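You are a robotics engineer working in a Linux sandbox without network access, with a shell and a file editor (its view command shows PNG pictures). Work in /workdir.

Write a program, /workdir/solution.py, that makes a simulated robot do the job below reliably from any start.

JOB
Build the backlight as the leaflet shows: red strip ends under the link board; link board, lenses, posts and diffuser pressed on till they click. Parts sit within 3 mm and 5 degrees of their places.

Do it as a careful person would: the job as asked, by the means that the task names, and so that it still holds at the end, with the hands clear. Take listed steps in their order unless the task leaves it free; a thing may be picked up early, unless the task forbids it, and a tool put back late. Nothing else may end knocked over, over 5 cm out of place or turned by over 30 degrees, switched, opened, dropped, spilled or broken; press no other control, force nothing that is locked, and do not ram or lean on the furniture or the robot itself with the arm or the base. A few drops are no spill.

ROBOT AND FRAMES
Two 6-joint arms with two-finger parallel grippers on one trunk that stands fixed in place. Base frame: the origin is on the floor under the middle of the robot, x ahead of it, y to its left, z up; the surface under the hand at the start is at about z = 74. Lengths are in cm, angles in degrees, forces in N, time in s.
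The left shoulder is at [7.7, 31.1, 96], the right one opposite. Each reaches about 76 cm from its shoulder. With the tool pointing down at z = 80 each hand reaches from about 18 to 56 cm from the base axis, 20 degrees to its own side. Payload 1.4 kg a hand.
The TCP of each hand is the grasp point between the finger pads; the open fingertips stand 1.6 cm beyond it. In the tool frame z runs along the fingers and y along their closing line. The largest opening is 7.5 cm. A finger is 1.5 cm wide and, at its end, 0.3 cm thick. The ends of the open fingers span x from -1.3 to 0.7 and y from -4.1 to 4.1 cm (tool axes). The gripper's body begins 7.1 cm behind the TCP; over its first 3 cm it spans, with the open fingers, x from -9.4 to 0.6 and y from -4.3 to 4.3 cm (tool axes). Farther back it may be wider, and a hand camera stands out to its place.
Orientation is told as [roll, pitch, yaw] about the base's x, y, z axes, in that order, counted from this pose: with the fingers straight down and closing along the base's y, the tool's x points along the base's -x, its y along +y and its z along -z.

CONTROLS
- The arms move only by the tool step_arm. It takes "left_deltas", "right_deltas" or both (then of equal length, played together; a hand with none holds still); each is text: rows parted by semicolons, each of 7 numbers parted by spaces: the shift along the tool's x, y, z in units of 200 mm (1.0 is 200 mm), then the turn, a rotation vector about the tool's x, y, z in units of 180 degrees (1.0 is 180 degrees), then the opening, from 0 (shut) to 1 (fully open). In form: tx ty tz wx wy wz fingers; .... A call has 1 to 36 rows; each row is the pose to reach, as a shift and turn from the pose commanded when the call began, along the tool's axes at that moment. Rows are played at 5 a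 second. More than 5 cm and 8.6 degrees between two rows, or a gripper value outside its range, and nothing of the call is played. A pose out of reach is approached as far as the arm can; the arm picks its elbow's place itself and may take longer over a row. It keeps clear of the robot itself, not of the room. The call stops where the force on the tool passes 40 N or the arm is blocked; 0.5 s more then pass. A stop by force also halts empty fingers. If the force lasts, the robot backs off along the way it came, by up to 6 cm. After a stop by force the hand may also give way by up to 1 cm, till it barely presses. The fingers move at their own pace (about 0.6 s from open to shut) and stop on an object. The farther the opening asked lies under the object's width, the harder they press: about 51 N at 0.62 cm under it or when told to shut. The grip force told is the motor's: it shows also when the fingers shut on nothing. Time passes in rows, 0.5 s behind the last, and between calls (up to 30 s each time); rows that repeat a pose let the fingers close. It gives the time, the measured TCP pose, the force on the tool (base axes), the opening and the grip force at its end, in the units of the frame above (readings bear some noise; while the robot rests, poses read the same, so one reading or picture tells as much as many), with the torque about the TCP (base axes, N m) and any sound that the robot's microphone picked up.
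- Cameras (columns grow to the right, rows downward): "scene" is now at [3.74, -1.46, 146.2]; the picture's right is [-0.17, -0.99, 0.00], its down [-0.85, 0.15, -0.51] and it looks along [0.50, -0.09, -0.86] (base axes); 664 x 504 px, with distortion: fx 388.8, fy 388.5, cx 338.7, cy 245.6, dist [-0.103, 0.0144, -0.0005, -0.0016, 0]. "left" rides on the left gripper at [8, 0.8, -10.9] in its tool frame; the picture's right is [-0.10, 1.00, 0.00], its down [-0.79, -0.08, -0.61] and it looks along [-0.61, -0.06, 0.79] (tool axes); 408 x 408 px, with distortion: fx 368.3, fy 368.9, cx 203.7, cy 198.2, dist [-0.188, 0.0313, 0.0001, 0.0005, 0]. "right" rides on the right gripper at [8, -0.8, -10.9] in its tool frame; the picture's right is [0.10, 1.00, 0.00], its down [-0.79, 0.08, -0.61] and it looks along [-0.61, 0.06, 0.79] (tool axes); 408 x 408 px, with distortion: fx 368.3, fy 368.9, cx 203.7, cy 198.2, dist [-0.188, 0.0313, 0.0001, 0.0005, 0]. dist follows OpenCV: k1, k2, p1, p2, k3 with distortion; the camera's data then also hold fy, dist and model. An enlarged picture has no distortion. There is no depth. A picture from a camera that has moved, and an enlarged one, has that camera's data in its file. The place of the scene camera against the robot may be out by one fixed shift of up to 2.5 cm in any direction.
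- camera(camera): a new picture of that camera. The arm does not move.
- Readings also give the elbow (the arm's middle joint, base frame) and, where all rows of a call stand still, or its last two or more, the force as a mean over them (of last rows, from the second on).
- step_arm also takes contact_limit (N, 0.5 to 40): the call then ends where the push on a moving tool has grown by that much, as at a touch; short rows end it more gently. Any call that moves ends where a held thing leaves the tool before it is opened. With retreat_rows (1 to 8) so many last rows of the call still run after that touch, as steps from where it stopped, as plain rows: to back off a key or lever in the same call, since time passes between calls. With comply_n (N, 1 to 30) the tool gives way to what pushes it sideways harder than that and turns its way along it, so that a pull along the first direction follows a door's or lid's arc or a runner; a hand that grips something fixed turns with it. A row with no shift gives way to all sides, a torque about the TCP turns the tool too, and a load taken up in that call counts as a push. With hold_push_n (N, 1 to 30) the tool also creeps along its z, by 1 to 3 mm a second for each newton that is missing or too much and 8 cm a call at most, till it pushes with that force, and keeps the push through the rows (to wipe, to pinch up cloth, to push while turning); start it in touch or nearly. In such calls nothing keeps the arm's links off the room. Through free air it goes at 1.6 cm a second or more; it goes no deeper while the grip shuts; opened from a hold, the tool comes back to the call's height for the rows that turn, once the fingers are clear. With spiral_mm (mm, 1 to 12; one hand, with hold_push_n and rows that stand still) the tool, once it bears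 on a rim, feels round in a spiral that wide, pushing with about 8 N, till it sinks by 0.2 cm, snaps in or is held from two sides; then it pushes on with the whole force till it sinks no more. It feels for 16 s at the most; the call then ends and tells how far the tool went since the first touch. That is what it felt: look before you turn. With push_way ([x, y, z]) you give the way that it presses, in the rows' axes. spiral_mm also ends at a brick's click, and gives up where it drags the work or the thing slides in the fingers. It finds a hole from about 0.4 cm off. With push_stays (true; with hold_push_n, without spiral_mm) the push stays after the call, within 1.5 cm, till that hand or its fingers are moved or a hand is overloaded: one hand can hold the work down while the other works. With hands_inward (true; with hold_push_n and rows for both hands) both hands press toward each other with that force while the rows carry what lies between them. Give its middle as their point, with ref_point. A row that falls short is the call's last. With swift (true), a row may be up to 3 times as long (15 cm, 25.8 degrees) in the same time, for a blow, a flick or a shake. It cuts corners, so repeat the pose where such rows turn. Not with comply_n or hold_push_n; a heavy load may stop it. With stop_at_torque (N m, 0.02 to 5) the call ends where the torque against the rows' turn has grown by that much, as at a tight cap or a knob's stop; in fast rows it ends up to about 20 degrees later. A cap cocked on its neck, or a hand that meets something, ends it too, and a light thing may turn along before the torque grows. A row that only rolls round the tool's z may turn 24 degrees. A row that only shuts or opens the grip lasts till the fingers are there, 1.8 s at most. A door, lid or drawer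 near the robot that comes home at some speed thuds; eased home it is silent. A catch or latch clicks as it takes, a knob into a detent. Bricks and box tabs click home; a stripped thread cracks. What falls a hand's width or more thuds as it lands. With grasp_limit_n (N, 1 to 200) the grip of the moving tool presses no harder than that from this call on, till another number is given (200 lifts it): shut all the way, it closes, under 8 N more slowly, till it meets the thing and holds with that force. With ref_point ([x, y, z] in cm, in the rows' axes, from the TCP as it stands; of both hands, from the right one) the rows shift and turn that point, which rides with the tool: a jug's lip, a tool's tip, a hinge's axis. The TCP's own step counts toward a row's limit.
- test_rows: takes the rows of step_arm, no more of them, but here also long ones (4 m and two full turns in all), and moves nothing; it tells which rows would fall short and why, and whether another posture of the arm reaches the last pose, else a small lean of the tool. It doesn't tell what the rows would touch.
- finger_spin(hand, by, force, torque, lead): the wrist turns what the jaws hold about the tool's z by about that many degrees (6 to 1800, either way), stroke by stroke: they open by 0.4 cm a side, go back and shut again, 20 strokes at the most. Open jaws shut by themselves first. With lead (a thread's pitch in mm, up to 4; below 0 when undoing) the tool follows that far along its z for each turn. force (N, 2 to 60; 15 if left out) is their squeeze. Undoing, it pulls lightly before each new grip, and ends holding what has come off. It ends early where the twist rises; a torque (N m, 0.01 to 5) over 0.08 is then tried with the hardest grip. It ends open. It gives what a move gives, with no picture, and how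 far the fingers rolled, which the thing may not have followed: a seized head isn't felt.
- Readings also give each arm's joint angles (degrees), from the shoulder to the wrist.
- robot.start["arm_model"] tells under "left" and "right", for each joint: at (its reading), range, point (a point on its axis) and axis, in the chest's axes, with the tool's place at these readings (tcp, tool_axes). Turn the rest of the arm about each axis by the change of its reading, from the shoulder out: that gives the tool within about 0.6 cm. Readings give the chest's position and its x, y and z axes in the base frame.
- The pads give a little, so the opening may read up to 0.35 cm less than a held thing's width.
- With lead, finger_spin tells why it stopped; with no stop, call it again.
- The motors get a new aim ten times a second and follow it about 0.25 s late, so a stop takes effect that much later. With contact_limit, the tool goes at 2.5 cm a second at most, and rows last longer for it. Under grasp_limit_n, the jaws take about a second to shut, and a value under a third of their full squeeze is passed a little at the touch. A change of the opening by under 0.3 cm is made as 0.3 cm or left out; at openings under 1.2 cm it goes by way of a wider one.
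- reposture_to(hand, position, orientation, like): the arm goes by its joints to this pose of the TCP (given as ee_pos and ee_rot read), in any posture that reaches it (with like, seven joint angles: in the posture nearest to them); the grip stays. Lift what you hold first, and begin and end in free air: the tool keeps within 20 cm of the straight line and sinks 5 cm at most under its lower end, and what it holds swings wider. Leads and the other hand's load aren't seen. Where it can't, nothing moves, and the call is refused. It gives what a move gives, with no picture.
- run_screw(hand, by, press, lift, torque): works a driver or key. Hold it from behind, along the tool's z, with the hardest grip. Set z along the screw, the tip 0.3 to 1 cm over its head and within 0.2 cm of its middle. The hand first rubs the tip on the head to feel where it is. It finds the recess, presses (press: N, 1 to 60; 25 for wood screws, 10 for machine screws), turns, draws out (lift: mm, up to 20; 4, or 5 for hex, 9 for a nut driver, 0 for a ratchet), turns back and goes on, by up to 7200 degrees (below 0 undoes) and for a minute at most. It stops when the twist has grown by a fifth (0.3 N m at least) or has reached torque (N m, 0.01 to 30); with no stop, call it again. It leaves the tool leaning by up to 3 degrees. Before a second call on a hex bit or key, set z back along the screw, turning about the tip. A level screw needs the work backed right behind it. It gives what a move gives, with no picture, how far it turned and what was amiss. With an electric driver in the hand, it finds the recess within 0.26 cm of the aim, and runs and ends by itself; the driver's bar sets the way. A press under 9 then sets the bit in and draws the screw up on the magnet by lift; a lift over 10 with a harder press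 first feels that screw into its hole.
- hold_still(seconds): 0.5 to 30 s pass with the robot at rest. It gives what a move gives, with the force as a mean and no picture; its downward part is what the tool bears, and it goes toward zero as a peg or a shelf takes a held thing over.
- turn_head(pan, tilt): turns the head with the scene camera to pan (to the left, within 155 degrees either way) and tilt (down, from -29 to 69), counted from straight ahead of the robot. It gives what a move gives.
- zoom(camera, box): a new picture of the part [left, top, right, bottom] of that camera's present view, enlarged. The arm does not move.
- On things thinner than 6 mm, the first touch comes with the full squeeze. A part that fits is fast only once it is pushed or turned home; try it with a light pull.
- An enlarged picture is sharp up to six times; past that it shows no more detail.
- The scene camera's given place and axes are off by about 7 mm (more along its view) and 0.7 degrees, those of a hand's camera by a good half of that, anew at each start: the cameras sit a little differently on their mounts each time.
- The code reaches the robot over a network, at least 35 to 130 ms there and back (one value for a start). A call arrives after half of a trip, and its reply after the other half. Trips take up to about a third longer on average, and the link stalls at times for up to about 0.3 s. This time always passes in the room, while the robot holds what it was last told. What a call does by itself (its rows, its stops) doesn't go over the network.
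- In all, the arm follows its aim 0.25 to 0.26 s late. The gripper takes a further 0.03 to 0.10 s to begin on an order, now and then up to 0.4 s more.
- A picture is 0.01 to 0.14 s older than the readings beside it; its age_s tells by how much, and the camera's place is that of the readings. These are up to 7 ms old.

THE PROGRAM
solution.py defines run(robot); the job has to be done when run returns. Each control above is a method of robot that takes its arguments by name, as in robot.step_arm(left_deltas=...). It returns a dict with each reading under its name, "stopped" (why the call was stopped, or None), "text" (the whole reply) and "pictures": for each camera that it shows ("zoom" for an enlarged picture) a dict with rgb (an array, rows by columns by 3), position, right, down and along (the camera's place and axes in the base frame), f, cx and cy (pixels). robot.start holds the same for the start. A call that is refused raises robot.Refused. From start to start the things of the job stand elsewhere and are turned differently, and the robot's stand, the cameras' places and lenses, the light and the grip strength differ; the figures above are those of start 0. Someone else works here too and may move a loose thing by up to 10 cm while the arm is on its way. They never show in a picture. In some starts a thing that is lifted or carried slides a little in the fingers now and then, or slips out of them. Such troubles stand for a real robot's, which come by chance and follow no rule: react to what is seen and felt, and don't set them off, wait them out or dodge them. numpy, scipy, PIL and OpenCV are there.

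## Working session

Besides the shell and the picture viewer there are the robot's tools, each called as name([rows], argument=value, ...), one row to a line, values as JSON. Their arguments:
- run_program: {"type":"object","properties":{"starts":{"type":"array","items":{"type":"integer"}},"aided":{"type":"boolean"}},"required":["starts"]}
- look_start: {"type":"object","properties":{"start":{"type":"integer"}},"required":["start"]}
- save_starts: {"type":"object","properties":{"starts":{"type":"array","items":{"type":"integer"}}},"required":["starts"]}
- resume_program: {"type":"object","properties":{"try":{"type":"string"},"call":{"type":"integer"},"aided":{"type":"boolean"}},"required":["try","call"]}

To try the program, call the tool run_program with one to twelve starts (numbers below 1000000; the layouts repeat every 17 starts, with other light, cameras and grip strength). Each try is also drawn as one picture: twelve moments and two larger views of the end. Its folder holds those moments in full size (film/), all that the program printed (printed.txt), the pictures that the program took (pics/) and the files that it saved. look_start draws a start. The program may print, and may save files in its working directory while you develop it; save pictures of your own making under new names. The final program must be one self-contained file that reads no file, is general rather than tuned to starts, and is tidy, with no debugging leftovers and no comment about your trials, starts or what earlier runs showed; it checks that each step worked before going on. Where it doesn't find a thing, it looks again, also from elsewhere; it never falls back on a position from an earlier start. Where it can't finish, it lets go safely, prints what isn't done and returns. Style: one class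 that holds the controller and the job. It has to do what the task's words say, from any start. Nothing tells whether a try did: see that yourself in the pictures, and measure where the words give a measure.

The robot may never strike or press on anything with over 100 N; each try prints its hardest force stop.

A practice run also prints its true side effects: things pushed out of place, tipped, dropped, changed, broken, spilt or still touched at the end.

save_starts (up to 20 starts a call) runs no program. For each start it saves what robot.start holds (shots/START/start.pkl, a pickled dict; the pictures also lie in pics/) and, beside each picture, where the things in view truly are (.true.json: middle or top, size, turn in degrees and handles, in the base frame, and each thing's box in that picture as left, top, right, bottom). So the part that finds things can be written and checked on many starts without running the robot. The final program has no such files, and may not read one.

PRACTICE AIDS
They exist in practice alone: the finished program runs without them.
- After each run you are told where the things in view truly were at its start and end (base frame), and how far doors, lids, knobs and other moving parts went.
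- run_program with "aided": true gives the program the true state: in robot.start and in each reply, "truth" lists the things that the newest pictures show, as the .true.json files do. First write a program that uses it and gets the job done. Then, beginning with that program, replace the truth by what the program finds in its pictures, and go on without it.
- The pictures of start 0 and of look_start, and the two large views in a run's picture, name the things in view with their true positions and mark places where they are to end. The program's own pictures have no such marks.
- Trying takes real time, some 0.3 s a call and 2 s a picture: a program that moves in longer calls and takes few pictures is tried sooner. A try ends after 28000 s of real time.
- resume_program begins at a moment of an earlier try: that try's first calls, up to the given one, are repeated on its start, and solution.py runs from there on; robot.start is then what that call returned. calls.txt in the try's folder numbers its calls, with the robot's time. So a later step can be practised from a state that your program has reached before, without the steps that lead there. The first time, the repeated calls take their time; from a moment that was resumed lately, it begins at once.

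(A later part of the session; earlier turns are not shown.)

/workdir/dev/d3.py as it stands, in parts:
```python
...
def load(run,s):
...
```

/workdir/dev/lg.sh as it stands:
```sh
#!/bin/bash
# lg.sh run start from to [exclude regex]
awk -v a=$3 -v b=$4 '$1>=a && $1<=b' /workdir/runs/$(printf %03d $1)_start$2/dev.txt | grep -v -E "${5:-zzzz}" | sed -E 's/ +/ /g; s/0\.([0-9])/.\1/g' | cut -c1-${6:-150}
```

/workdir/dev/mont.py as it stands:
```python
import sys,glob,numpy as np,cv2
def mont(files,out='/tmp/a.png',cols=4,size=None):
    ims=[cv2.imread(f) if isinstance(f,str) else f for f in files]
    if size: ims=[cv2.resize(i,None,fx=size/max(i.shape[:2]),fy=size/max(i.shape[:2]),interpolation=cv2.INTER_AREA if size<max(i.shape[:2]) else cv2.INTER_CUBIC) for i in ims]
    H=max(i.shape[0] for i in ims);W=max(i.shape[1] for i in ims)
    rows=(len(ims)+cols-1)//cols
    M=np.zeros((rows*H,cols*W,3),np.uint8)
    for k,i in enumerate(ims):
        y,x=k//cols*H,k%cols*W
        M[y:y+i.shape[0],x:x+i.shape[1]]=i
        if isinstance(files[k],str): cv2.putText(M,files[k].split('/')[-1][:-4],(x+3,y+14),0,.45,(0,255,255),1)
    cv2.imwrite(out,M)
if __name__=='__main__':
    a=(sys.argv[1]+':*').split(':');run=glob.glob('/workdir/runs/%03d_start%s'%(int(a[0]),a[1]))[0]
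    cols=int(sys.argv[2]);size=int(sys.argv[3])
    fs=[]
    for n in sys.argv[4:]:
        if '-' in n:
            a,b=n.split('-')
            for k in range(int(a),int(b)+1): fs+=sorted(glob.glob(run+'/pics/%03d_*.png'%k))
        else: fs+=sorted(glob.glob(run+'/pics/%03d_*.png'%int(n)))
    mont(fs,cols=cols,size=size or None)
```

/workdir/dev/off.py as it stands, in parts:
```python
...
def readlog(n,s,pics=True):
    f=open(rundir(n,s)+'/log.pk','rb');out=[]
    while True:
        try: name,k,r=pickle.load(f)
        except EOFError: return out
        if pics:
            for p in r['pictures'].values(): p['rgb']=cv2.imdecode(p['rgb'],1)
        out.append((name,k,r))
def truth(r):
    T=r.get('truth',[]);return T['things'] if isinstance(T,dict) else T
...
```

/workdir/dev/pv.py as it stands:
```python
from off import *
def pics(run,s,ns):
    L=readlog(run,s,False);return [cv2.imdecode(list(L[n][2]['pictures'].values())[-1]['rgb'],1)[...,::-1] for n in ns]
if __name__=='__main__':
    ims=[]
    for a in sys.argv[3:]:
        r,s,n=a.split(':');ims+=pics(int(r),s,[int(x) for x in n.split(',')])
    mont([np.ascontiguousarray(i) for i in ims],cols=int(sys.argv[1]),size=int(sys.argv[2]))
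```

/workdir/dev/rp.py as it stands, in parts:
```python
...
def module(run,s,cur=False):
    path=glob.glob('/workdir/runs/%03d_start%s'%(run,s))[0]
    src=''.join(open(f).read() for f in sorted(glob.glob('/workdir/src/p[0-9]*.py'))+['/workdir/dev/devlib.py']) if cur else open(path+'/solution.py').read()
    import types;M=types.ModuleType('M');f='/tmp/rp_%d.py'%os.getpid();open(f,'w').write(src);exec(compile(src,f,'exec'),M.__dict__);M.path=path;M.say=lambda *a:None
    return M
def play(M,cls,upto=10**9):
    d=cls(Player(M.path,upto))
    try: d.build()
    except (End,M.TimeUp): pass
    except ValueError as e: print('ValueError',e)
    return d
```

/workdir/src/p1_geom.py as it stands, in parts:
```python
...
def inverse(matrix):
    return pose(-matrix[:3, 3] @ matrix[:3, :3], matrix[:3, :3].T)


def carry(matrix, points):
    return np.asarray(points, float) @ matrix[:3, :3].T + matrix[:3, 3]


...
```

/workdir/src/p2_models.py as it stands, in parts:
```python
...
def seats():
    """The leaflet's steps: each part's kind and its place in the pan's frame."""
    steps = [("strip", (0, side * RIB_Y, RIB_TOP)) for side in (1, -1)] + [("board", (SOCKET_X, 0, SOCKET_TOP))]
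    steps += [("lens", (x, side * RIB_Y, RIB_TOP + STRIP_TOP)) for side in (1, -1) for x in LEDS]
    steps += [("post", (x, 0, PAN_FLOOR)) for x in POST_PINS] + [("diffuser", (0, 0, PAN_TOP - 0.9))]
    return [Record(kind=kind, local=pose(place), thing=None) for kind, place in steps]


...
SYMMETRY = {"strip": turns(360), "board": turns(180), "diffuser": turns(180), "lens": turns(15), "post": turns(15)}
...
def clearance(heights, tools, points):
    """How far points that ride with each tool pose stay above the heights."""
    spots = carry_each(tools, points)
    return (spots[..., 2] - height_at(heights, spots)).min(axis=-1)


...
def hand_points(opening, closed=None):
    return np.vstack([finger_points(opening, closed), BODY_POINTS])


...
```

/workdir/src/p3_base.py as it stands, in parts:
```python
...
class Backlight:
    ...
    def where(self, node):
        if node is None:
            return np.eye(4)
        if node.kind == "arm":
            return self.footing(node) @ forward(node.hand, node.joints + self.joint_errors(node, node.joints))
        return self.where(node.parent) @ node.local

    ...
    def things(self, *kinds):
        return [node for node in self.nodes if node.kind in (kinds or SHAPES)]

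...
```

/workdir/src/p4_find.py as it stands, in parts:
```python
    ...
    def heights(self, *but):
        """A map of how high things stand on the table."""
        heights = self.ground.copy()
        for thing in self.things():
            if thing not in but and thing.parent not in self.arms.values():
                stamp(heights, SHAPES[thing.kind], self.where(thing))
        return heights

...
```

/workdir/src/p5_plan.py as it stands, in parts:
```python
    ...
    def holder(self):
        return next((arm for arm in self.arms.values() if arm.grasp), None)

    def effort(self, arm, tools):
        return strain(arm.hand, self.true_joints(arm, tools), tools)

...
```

View /tmp/a.png

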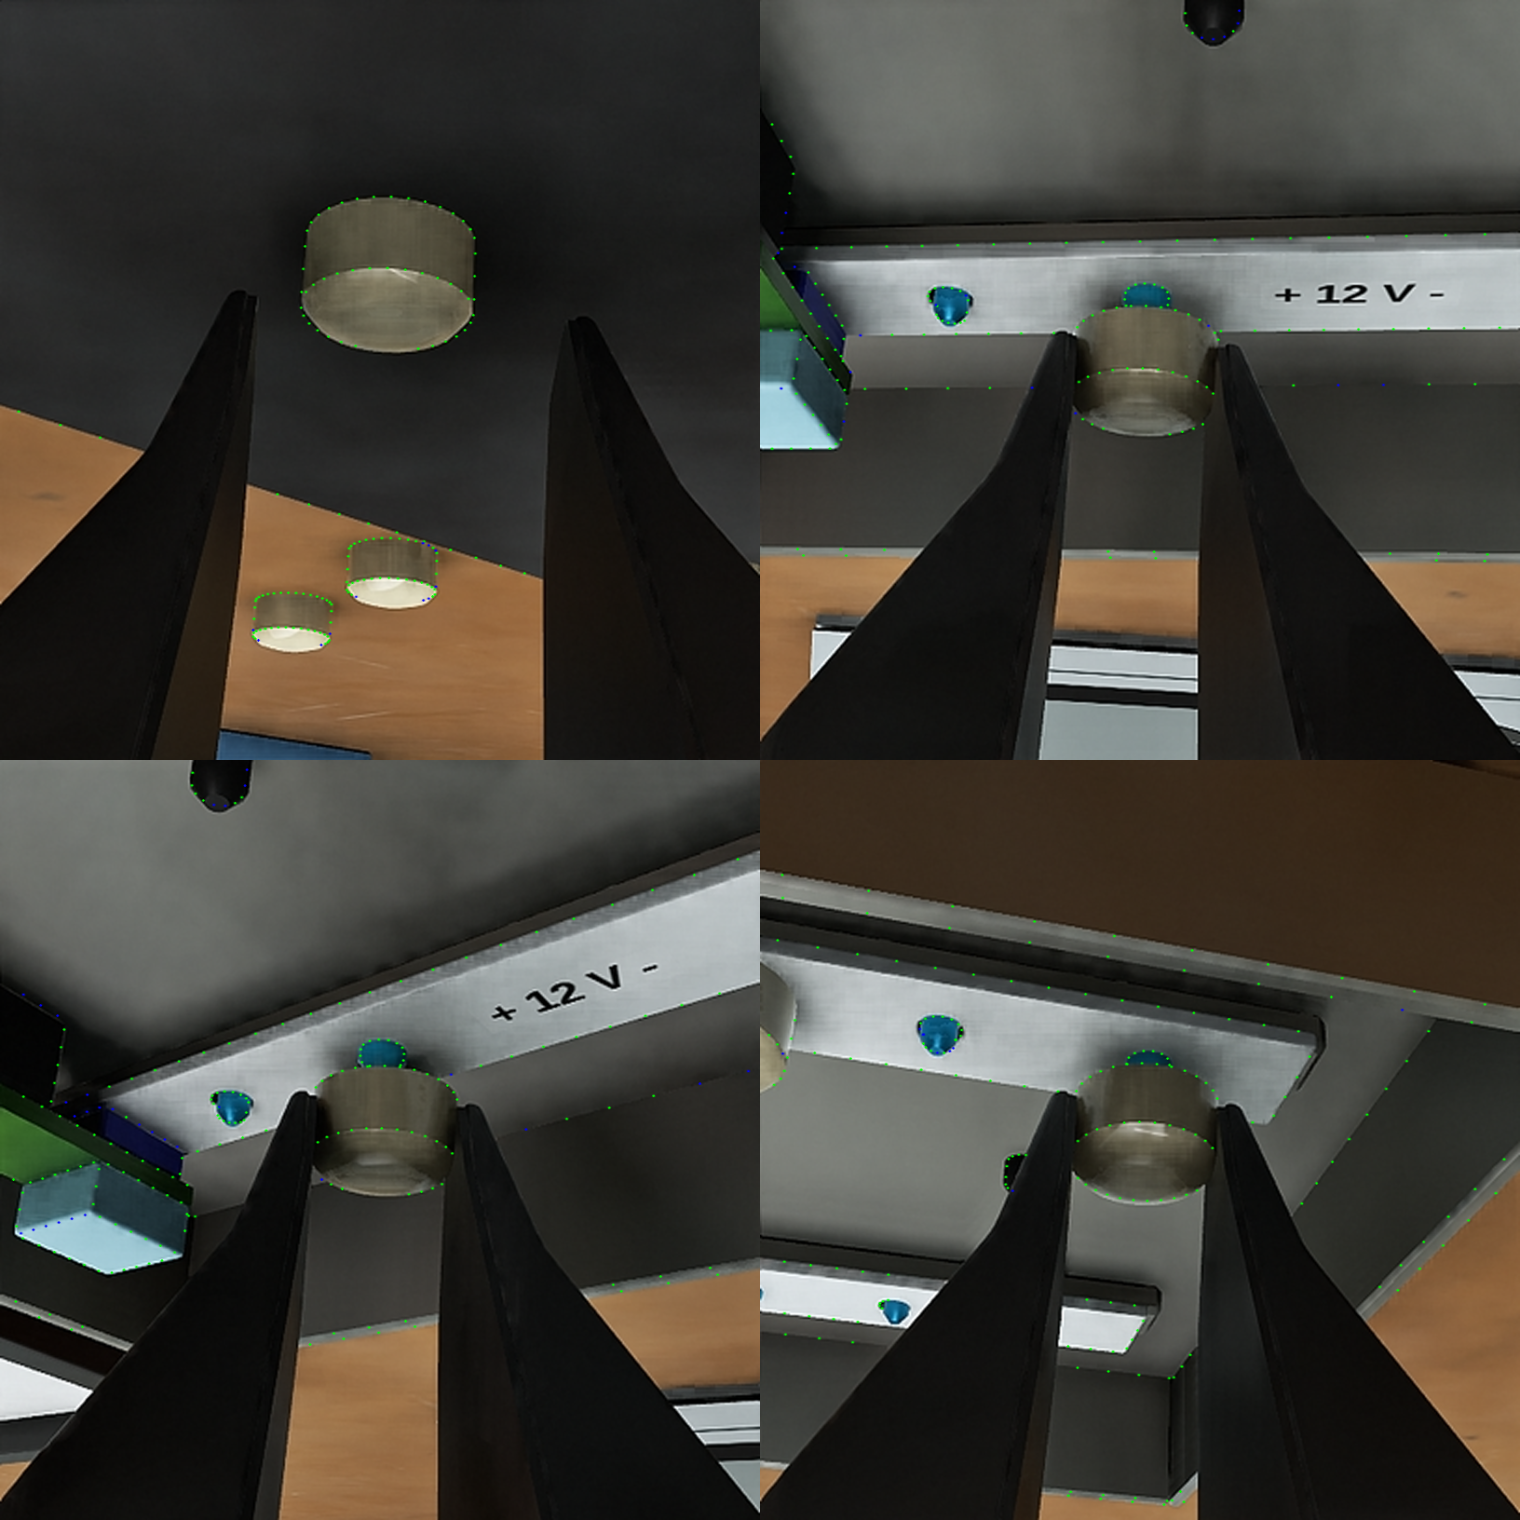

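```bash
cd /workdir/dev; cat > q6.py <<'E'
import json,glob,numpy as np
for s in range(17):
    f=glob.glob('/workdir/shots/%d/pics/*scene*.true.json'%s)
    T=json.load(open(f[0]));T=T['things'] if isinstance(T,dict) else T
    o=''
    for t in T:
        if t['name'] in('backlight pan','framed diffuser'): o+=' %s %s yaw %d r=%.0f l=%.0f |'%(t['name'][:6],t['centre'],t['yaw'],np.hypot(t['centre'][0]-6,t['centre'][1]+30),np.hypot(t['centre'][0]-6,t['centre'][1]-30))
    print(s,o)
E
python3 q6.py; bash lg.sh 13 13 402 470 'obs|hold |true|target|width|grasp'; bash lg.sh 13 16 60 114 'obs|guess|blot|peak'
```

```text
0  backli [42.7, -17.6, 75.6] yaw -15 r=39 l=60 | framed [43.4, -49.9, 75.0] yaw -121 r=42 l=88 |
1  backli [45.2, -3.9, 75.6] yaw -17 r=47 l=52 | framed [50.0, -42.8, 75.0] yaw 93 r=46 l=85 |
2  backli [42.7, -14.2, 75.6] yaw -95 r=40 l=57 | framed [45.6, -53.3, 75.0] yaw 152 r=46 l=92 |
3  backli [41.6, -15.7, 75.6] yaw -122 r=38 l=58 | framed [39.7, -54.3, 75.0] yaw 102 r=42 l=91 |
4  backli [41.1, -9.6, 75.6] yaw 92 r=41 l=53 | framed [50.6, -38.0, 75.0] yaw -8 r=45 l=81 |
5  backli [38.2, -7.8, 75.6] yaw -91 r=39 l=50 | framed [37.6, -40.7, 75.0] yaw -177 r=33 l=77 |
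6  backli [30.5, -11.7, 75.6] yaw 83 r=31 l=48 | framed [48.8, -46.9, 75.0] yaw 61 r=46 l=88 |
7  backli [46.8, -10.6, 75.6] yaw -80 r=45 l=58 | framed [47.4, -45.3, 75.0] yaw 85 r=44 l=86 |
8  backli [46.5, -20.1, 75.6] yaw 5 r=42 l=64 | framed [53.1, -54.3, 75.0] yaw -110 r=53 l=97 |
9  backli [44.7, -23.7, 75.6] yaw -91 r=39 l=66 | framed [53.1, -54.0, 75.0] yaw -86 r=53 l=96 |
10  backli [41.2, -19.4, 75.6] yaw 1 r=37 l=61 | framed [50.5, -52.9, 75.0] yaw -22 r=50 l=94 |
11  backli [40.4, -13.5, 75.6] yaw -86 r=38 l=55 | framed [43.9, -44.9, 75.0] yaw -90 r=41 l=84 |
12  backli [45.2, -0.9, 75.6] yaw -96 r=49 l=50 | framed [46.0, -37.8, 75.0] yaw 170 r=41 l=79 |
13  backli [44.7, -22.2, 75.6] yaw 94 r=39 l=65 | framed [48.8, -57.2, 75.0] yaw 1 r=51 l=97 |
14  backli [42.2, -15.2, 75.6] yaw 21 r=39 l=58 | framed [46.8, -44.9, 75.0] yaw -148 r=43 l=85 |
15  backli [42.4, -26.4, 75.6] yaw -159 r=37 l=67 | framed [64.7, -57.6, 75.0] yaw -47 r=65 l=105 |
16  backli [30.7, -21.2, 75.6] yaw 158 r=26 l=57 | framed [31.0, -57.1, 75.0] yaw -126 r=37 l=91 |
402 546 ==== SEAT 10 lens
402 546 pick lens left [67.32 2.70 73.97] 3.88 15.80 1.80 [-.37 .12 1.89] 31.52 False
414 564 holding inf (3.89 4.73 0 [42.00 -1.00 74.00])
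420 575 put [-.01 .02 .10 .06 -.01 .01]
423 578 pick lens right [42.12 -9.99 74.01] .37 .88 1.80 [-.02 -.05 1.83] 6.16 False
434 595 holding inf (2.19 3.03 0 [42.00 -1.00 74.00])
440 603 put [-.03 .06 -.03 .01 .01 -.13]
443 606 pick lens right [41.82 -1.01 74.00] .29 .85 1.80 [.01 .02 1.77] .08 False
453 616 holding inf (2.18 3.02 0 [42.00 -1.00 74.00])
459 624 put [-.20 -.09 .02 -.20 .42 .03]
462 628 pick lens right [41.84 -1.08 74.00] .29 .83 1.80 [.01 .02 1.77] .23 False
60 96 hold ((.97 136 0) (.98 136 0)) [.11 -.00 -.04 -.10 .30 .09]
60 96 true err [.17 -.15 .04] tilt 0/0
60 96 holding .69 None
62 101 hold ((.97 136 0) (.96 136 0)) [-.01 -.00 .02 -.01 -.08 .05]
62 101 true err [.07 -.09 .21] tilt 1/1
62 101 seat ((pan .86 140 4))
64 103 hold ((.99 136 0) (.99 136 0)) [-.00 -.00 .01 -.08 -.05 .05]
64 103 true err [-.06 -.03 .16] tilt 0/0
64 103 seat ((pan .89 91 1))
66 105 hold ((.99 136 0) (.99 136 0)) [-.00 -.00 .00 -.04 -.03 .03]
66 105 true err [.02 .01 .12] tilt 0/0
66 105 seat ((pan .84 75 1))
66 105 miss [.03 .00 .11 -.02 -.17 -.04]
67 106 down [-.07 -.03 .09 -.05 .18 .00]
68 106 hold ((.98 128 0) (.97 128 0)) [.01 -.00 -.00 -.09 -.06 .01]
68 106 true err [-.05 -.03 .13] tilt 0/0
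68 106 seat ((pan .84 86 0))
68 106 seen down [-.08 -.02 .11 -.01 .10 .01]
69 108 pushed [-.08 -.02 .08 -.01 .10 .01]
73 112 check True .11 [.03 .04 .09 .06 .01 -.01]
73 112 ==== SEAT 1 strip
80 116 SURVEY moved False {'strip': 1}
99 190 pick strip left [17.46 15.61 75.25] 12.38 25.51 1.28 [-1.76 .67 1.86] 35.85 False
109 202 at grasp [-.38 .19 -.38 2.54 1.11 6.05]
109 202 target err [.06 .12 -.00] tilt 0/0
110 204 width 1.27 [.11 .16 .53 1.51 1.13 -6.38]
112 206 hold ((.65 102 5) (.90 112 15)) [-.07 -.18 .56 -4.49 7.88 -3.00]
112 206 true err [.06 .09 .07] tilt 2/2
112 206 holding inf None
112 206 NOTE there is no place for the strip
113 207 holding inf None
113 207 NOTE there is no place for the strip
114 209 holding inf None
114 209 NOTE there is no place for the strip
```

```bash
cd /workdir/dev; bash lg.sh 13 13 423 462 'obs'; cat > q7.py <<'E'
from rp import *
M=module(13,13);globals().update({k:v for k,v in vars(M).items() if not k.startswith('__')})
d=play(M,M.Dev,454)
arm=d.holder();g=arm.grasp;seat=d.seats[10];print(g.hold)
ways=SYMMETRY['lens'];tools=d.where(d.pan)@seat.local@ways@g.hold
print(d.effort(arm,tools));print(clearance(d.heights(),tools,hand_points(g.width+.5,g.width)))
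print([(t.kind,carry(inverse(d.where(d.pan)),d.where(t)[:3,3])) for t in d.things('lens','post')])
E
python3 q7.py
```

```text
423 578 pick lens right [42.12 -9.99 74.01] .37 .88 1.80 [-.02 -.05 1.83] 6.16 False
431 592 at grasp [.08 .03 .06 .21 -.10 -.20]
431 592 target err [-.03 .09 .04] tilt 1/0
432 594 width 1.67 [-.09 -.02 -.05 -.10 -.20 .21]
434 595 hold ((1.00 34 0) (1.00 35 0)) [-.12 .01 -.03 -.31 .16 .01]
434 595 true err [.10 .16 .03] tilt 0/0
434 595 holding inf (2.19 3.03 0 [42.00 -1.00 74.00])
436 597 hold ((1.00 33 0) (1.00 33 0)) [-.00 -.01 .02 -.02 .15 .00]
436 597 true err [.13 .10 .03] tilt 0/0
440 603 put [-.03 .06 -.03 .01 .01 -.13]
443 606 pick lens right [41.82 -1.01 74.00] .29 .85 1.80 [.01 .02 1.77] .08 False
450 613 at grasp [.06 .12 .05 .30 -.12 .23]
450 613 target err [-.15 .01 .07] tilt 0/0
451 614 width 1.67 [-.11 .07 -.05 -.19 -.26 -.23]
453 616 hold ((1.00 33 1) (1.00 33 0)) [-.18 .01 -.09 -.16 -.14 .00]
453 616 true err [-.02 .06 .10] tilt 0/0
453 616 holding inf (2.18 3.02 0 [42.00 -1.00 74.00])
455 618 hold ((.96 33 0) (.96 33 0)) [-.00 -.01 .02 -.02 .23 .00]
455 618 true err [-.01 .08 .09] tilt 0/0
459 624 put [-.20 -.09 .02 -.20 .42 .03]
462 628 pick lens right [41.84 -1.08 74.00] .29 .83 1.80 [.01 .02 1.77] .23 False
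[[-0.48 -0.88  0.   -0.07]
 [-0.88  0.48 -0.   -0.14]
 [ 0.   -0.   -1.    1.68]
 [ 0.    0.    0.    1.  ]]
[ inf  inf  inf  inf  inf  inf  inf 2.39 1.47 1.01 0.76 0.58 0.45 0.37 0.33 0.33 0.37 0.45 0.58 0.76 1.02 1.48 2.42  inf]
[-0.76 -0.76 -0.8  -0.69 -0.12 -0.48 -0.6  -0.66 -0.66 -0.68 -0.76 -0.64 -0.75 -0.79 -0.79 -0.68 -0.11 -0.49 -0.61 -0.68 -0.67 -0.69 -0.69 -0.8 ]
[('post', array([ 27.92, -26.04,   0.68])), ('lens', array([4.42, 4.2 , 1.27])), ('lens', array([-6.01, -4.22,  1.27])), ('lens', array([-0.8 , -4.21,  1.26])), ('lens', array([ 4.42, -4.21,  1.26])), ('lens', array([20.66,  0.37,  4.58])), ('lens', array([-0.78,  4.21,  1.26])), ('post', array([53.54, -2.8 ,  0.76])), ('lens', array([9.61, 4.19, 1.26])), ('post', array([ 23.41, -21.07,   0.68])), ('lens', array([ 9.4 , -3.6 ,  1.18])), ('lens', array([-5.98,  4.21,  1.27]))]
```

```bash
cd /workdir/dev; grep -l test_rows *.py; cat e4.py | head -40; cat e7.py; cat mock.py
```

```text
e7.py
def run(robot):
    d=Dev(robot)
    park={'left':([24,44,100],ori(30)),'right':([22,-48,100],ori(-40))}
    for h in park: d.go(h,*park[h])
    d.call('turn_head',pan=0,tilt=58)
    r=d.call('camera',camera='scene');P=r['pictures']['scene']
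    T=[t for t in r['truth']['things']] if isinstance(r['truth'],dict) else r['truth']
    for b in [[90,110,311,278],[270,110,491,278],[70,240,291,408],[250,240,471,408],[400,130,664,330]]:
        d.call('zoom',camera='scene',box=b)
    pan=[t for t in T if t['name']=='backlight pan'][0];c=np.array(pan['centre']);c[2]=75
    v=c-P['position'];u=P['f']*(v@P['right'])/(v@P['along'])+P['cx'];w=P['f']*(v@P['down'])/(v@P['along'])+P['cy'];d.call('zoom',camera='scene',box=[int(u-105),int(w-80),int(u+105),int(w+80)])
    for h,L in [('right',[(0,0,-80,26),(0,0,0,28),(-15,15,0,26),(20,-15,0,28),(0,0,45,22),(0,0,90,26),(25,0,0,28)]),('left',[(25,0,0,32),(35,15,0,32),(30,0,50,30),(30,0,-50,30),(20,-15,0,38),(45,0,0,40)])]:
        for a in L:
            p,R,ok=aim(h,c,*a)
            if ok:
                d.go(h,p,R,hold=1);d.call('camera',camera=h)
        if h=='right':
            for op in [.5,.25,1]:
                d.open[h]=op;d.goq(h,d.c(h),hold=2);d.call('camera',camera=h)
            d.go(h,*park[h])
    h='left'
    for name in ['light strip','link board','support post','frosted lens']:
        for t in [t for t in T if t['name']==name][:2 if name=='light strip' else 1]:
            for lean in [-15,0,15,30][(0 if t['centre'][0]<30 else 1):]:
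                p,R,ok=aim(h,t['centre'],lean,0,0,21)
                if ok:
                    d.go(h,p+[0,0,2],R,hold=1);d.call('camera',camera=h);break
    d.save()
def run(robot):
    r=Tap(robot);d=Backlight(r)
    try:
        for h,y in (('left',15),('right',-12)):
            a=d.arms[h];back=inverse(forward(h,a.aim))
            for z in (75.7,81):
              for yaw,lean in ((90,0),(-90,0),(0,0),(90,20),(-90,20),(90,-20),(-90,-20),(0,-20),(45,0),(-45,0)):
                R=spin(yaw*Z)@spin(-lean*Y)@DOWN;xs=np.arange(30,15,-.5);T=np.array([pose((x,y,z),R) for x in xs]);m=joint_margin(solve_joints(h,T))
                if m[0]<0: continue
                text=';'.join(' '.join('%.5f'%v for v in (*(back@t)[:3,3]/20,*spin_of(back@t)/180,.4)) for t in T)
                o=r.test_rows(**{h+'_deltas':text})
                say(h,z,yaw,lean,'ik ok to',xs[m>0].min(),o['text'][:330].replace('\n',' '))
        d.travel(d.arms['left'],PARKED['left'],95)
        a=d.arms['right'];d.travel(a,pose((30,-10,92),spin(70*Z)@DOWN),92)
        a=d.arms['left'];d.travel(a,pose((32,22,100),spin(-60*Z)@spin(-65*Y)@DOWN),98);d.snap(a)
        r.turn_head(pan=0,tilt=68);r.camera(camera='scene')
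    except Exception: say(traceback.format_exc());print('EXC')
from off import *
from d3 import load
import copy
class Mock:
    Refused=KeyError
    def __init__(s,d,start):
        s.start=start;s.d=d;s.r=dict(d.reply);s.cmd={h:d.read_tool(h) for h in SIDE};s.t=0;s.calls=0;s.pics=0;s.warn=[]
    def out(s,**k):
        r=dict(s.r,time_s=s.t,stopped=None,heard=None,**k);return r
    def step_arm(s,**k):
        (key,txt),=k.items();h=key[:-7];rows=np.array([[float(x) for x in r.split()] for r in txt.split(';')]);prev=s.cmd[h];a=s.d.arms[h]
        assert len(rows)<=36
        for r in rows:
            T=s.cmd[h]@pose(r[:3]*20,spin(r[3:6]*180));st=inverse(prev)@T
            if norm(st[:3,3])>5 or norm(spin_of(st))>8.6: raise KeyError('row too long %s %s'%(norm(st[:3,3]),norm(spin_of(st))))
            j=solve_joints(h,T)
            if joint_margin(j)<0: s.warn.append('limit %s %s'%(h,j))
            W=s.d.footing(a)@forward(h,j+s.d.joint_errors(a,j))
            if hits_plate(shifted(W,.4*X)[None],s.d.bulk(a))[0]: s.warn.append('plate %s %s'%(h,W[:3,3]))
            if not s.d.pushing and clearance(s.d.ground+(s.d.ground<75)*-5,W,s.d.bulk(a))<0: s.warn.append('tall %s %s'%(h,W[:3,3]))
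            prev=T
        s.cmd[h]=T;s.t+=len(rows)/5+.7;s.calls+=1
        j=solve_joints(h,T)
        if not s.d.pushing: s.r[h+'_ee_pos']=T[:3,3];s.r[h+'_ee_rot']=Rotation.from_matrix(T[:3,:3]@DOWN).as_euler('xyz',degrees=True)
        w=rows[-1,6]*7.5;s.r[h+'_width']=max(w,s.d.between.get(h,0)-.1)
        r=s.out()
        if s.d.pushing>10: r['heard']='snap'
        return r
    def turn_head(s,**k): return s.out()
class Sim(Backlight):
    pushing=0;between={}
    def survey(s): 
        for a in s.arms.values(): s.park(a)
        s.up_to_date=True;s.robot.pics+=6;return False
    def snap(s,*a): s.robot.pics+=1
    def take_in(s,p,*b): return s.things()
    def observe(s,*a,**k): return True
    def compare(s,*a,**k): return None
    def view_of_pan(s): return None
    def rummage(s,*a): pass
    def push(s,a,f,rows=3):
        s.pushing=f+1e-3;Backlight.push(s,a,f,rows);s.pushing=0
    def pick(s,g): s.between={g.arm.hand:g.width};s.story.append('%s%s%.0f%s'%(g.thing.kind[0],g.arm.hand[0].upper(),g.effort,'t'*int(g.thin)));Backlight.pick(s,g)
    def let_go(s,a,g): Backlight.let_go(s,a,g);s.between={}
    def put_down(s,a,p): s.story.append('v%d@%.1f'%(p.flips,carry(p.rest,SHAPES[a.grasp.thing.kind].corners)[:,2].min()-74));Backlight.put_down(s,a,p)
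    def drag(s,p):
        W=s.where(p.thing);s.story.append('DRAG');Backlight.drag(s,p);s.new_thing(p.thing.kind,shifted(W,DRAG*p.way),[.1]*6)
    def note(s,t): s.story.append('<%s>'%t)
    def install(s,a,seat,turn): Backlight.install(s,a,seat,turn);s.story.append('|')
def loadc(run_,st):
    f='/tmp/surv_%d_%d.pk'%(run_,st)
    if not os.path.exists(f):
        d,T=load(run_,st);d.survey();del d.park;start=d.robot.start;d.robot=None;d.numbers=None;pickle.dump((d.__dict__,start),open(f,'wb'))
    D,start=pickle.load(open(f,'rb'));d=Sim.__new__(Sim);d.__dict__.update(D);d.numbers=itertools.count(1000);d.robot=Mock(d,start);d.story=[]
    for a in d.arms.values(): a.trail*=0;a.aim=a.joints
    return d
if __name__=='__main__':
  for a in sys.argv[2:]:
    run_,ss=a.split(':')
    for s in map(int,ss.split(',')):
        d=loadc(int(run_),s)
        if sys.argv[1]=='v': d.log=lambda *a:print('     ',*map(fmt,a))
        t0=time.time();d.build();R=d.robot
        print(s,'cpu %.0f t %.0f calls %d pics %d'%(time.time()-t0,R.t,R.calls,R.pics),' '.join(d.story),len(R.warn),R.warn[:1],flush=True)
```

```bash
cd /workdir/dev; bash lg.sh 13 0 280 365 'obs|hold |guess|blot|seat |miss|true' | head -50; python3 - <<'E'
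from off import *
L=readlog(13,0,False)
for n,(name,k,r) in enumerate(L):
    if name in('zoom','camera') and n>280:
        T=[t for t in truth(r) if t['name']=='frosted lens' and t['tilt']>30]
        if T and (k.get('camera')!='scene' or n<350): print(n,k.get('camera'),name[0],[(t['centre'],t['tilt'],t.get('box')) for t in T])
E
```

```text
280 369 NOTE the right arm stopped: stopped in row 13 (right hand): the held thing left the tool; the commanded pose is now the measured one
290 377 SURVEY moved False {'lens': 1}
290 377 pick lens right [51.57 14.43 74.58] 3.63 8.15 1.80 [-.32 -.39 1.85] 37.72 False
300 393 at grasp [-.00 -.00 -.41 -.12 .30 .03]
300 393 target err [.34 -.13 .02] tilt 2/0
301 395 width 1.64 [.26 .01 .32 -.16 .27 .08]
303 396 holding 5.23 None
318 410 down [.01 .01 .19 .12 -1.70 .30]
319 410 seen down [.00 -.00 .19 .19 -1.86 .22]
320 412 HEARD snap
320 412 push 8 (-1.00 .70 11.50) 1
323 418 ==== SEAT 6 lens
323 418 pick lens left [38.88 31.16 74.00] .27 1.41 1.80 [.02 .00 1.77] 1.31 False
331 437 at grasp [-.04 .07 .09 .07 -.09 .09]
331 437 target err [.39 -.01 .02] tilt 1/0
332 439 width 1.67 [.02 .08 -.09 -.04 -.10 -.09]
334 441 holding inf (2.18 2.90 0 [34.00 -6.00 74.00])
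335 443 NOTE the left arm stopped: stopped in row 6 (left hand): the held thing left the tool; the commanded pose is now the measured one
345 450 SURVEY moved False {'lens': 1}
345 450 pick lens right [42.25 22.39 74.00] 4.04 8.44 1.80 [-.29 -.41 1.85] 36.57 False
355 466 at grasp [-.15 -.32 -.78 -.76 .33 -.05]
355 466 target err [.45 -.04 .17] tilt 1/180
356 468 width .00 [.75 -.06 .41 .17 .81 -.06]
285 scene z [([57.1, 23.9, 75.0], 36, None), ([42.8, -18.2, 74.9], 180, None)]
286 scene z [([57.1, 23.9, 75.0], 36, None), ([42.8, -18.2, 74.9], 180, None)]
287 scene z [([57.1, 23.9, 75.0], 36, None), ([42.8, -18.2, 74.9], 180, None)]
288 scene z [([57.1, 23.9, 75.0], 36, None), ([42.8, -18.2, 74.9], 180, None)]
289 scene z [([57.1, 23.9, 75.0], 36, None), ([42.8, -18.2, 74.9], 180, None)]
290 scene z [([57.1, 23.9, 75.0], 36, None), ([42.8, -18.2, 74.9], 180, None)]
292 right c [([57.1, 23.9, 75.0], 36, None)]
294 right z [([57.1, 23.9, 75.0], 36, None)]
296 right z [([57.1, 23.9, 75.0], 36, None)]
303 right z [([57.1, 23.9, 75.0], 36, None)]
305 right c [([57.1, 23.9, 75.0], 36, None), ([42.8, -18.2, 74.9], 180, None)]
307 right z [([57.1, 23.9, 75.0], 36, None), ([42.8, -18.2, 74.9], 180, None)]
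309 right z [([57.1, 23.9, 75.0], 36, None), ([42.8, -18.2, 74.9], 180, None)]
311 right z [([57.1, 23.9, 75.0], 36, None), ([42.8, -18.2, 74.9], 180, None)]
313 right z [([57.1, 23.9, 75.0], 36, None), ([42.8, -18.2, 74.9], 180, None)]
315 right z [([57.1, 23.9, 75.0], 36, None), ([42.8, -18.2, 74.9], 180, None)]
317 right z [([57.1, 23.9, 75.0], 36, None), ([42.8, -18.2, 74.9], 180, None)]
319 right z [([57.1, 23.9, 75.0], 36, None), ([42.8, -18.2, 74.9], 180, None)]
326 left c [([57.1, 23.9, 75.0], 36, None), ([42.8, -18.2, 74.9], 180, None)]
328 left z [([57.1, 23.9, 75.0], 36, None), ([42.8, -18.2, 74.9], 180, None)]
330 left z [([57.1, 23.9, 75.0], 36, None), ([42.8, -18.2, 74.9], 180, None)]
334 left z [([57.1, 23.9, 75.0], 36, None), ([42.8, -18.2, 74.9], 180, None)]
340 scene z [([57.1, 23.9, 75.0], 36, None), ([40.9, 22.5, 74.5], 180, None), ([42.8, -18.2, 74.9], 180, None)]
341 scene z [([57.1, 23.9, 75.0], 36, None), ([40.9, 22.5, 74.5], 180, None), ([42.8, -18.2, 74.9], 180, None)]
342 scene z [([57.1, 23.9, 75.0], 36, None), ([40.9, 22.5, 74.5], 180, None), ([42.8, -18.2, 74.9], 180, None)]
343 scene z [([57.1, 23.9, 75.0], 36, None), ([40.9, 22.5, 74.5], 180, None), ([42.8, -18.2, 74.9], 180, None)]
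344 scene z [([57.1, 23.9, 75.0], 36, None), ([40.9, 22.5, 74.5], 180, None), ([42.8, -18.2, 74.9], 180, None)]
345 scene z [([57.1, 23.9, 75.0], 36, None), ([40.9, 22.5, 74.5], 180, None), ([42.8, -18.2, 74.9], 180, None)]
347 right c [([57.1, 23.9, 75.0], 36, None), ([40.9, 22.5, 74.5], 180, None)]
349 right z [([57.1, 23.9, 75.0], 36, None), ([40.9, 22.5, 74.5], 180, None)]
351 right z [([57.1, 23.9, 75.0], 36, None), ([40.9, 22.5, 74.5], 180, None)]
```

```bash
cd /workdir/dev; python3 pv.py 3 500 13:0:305,311,347,349,351,341
```

```text
(no output)
```

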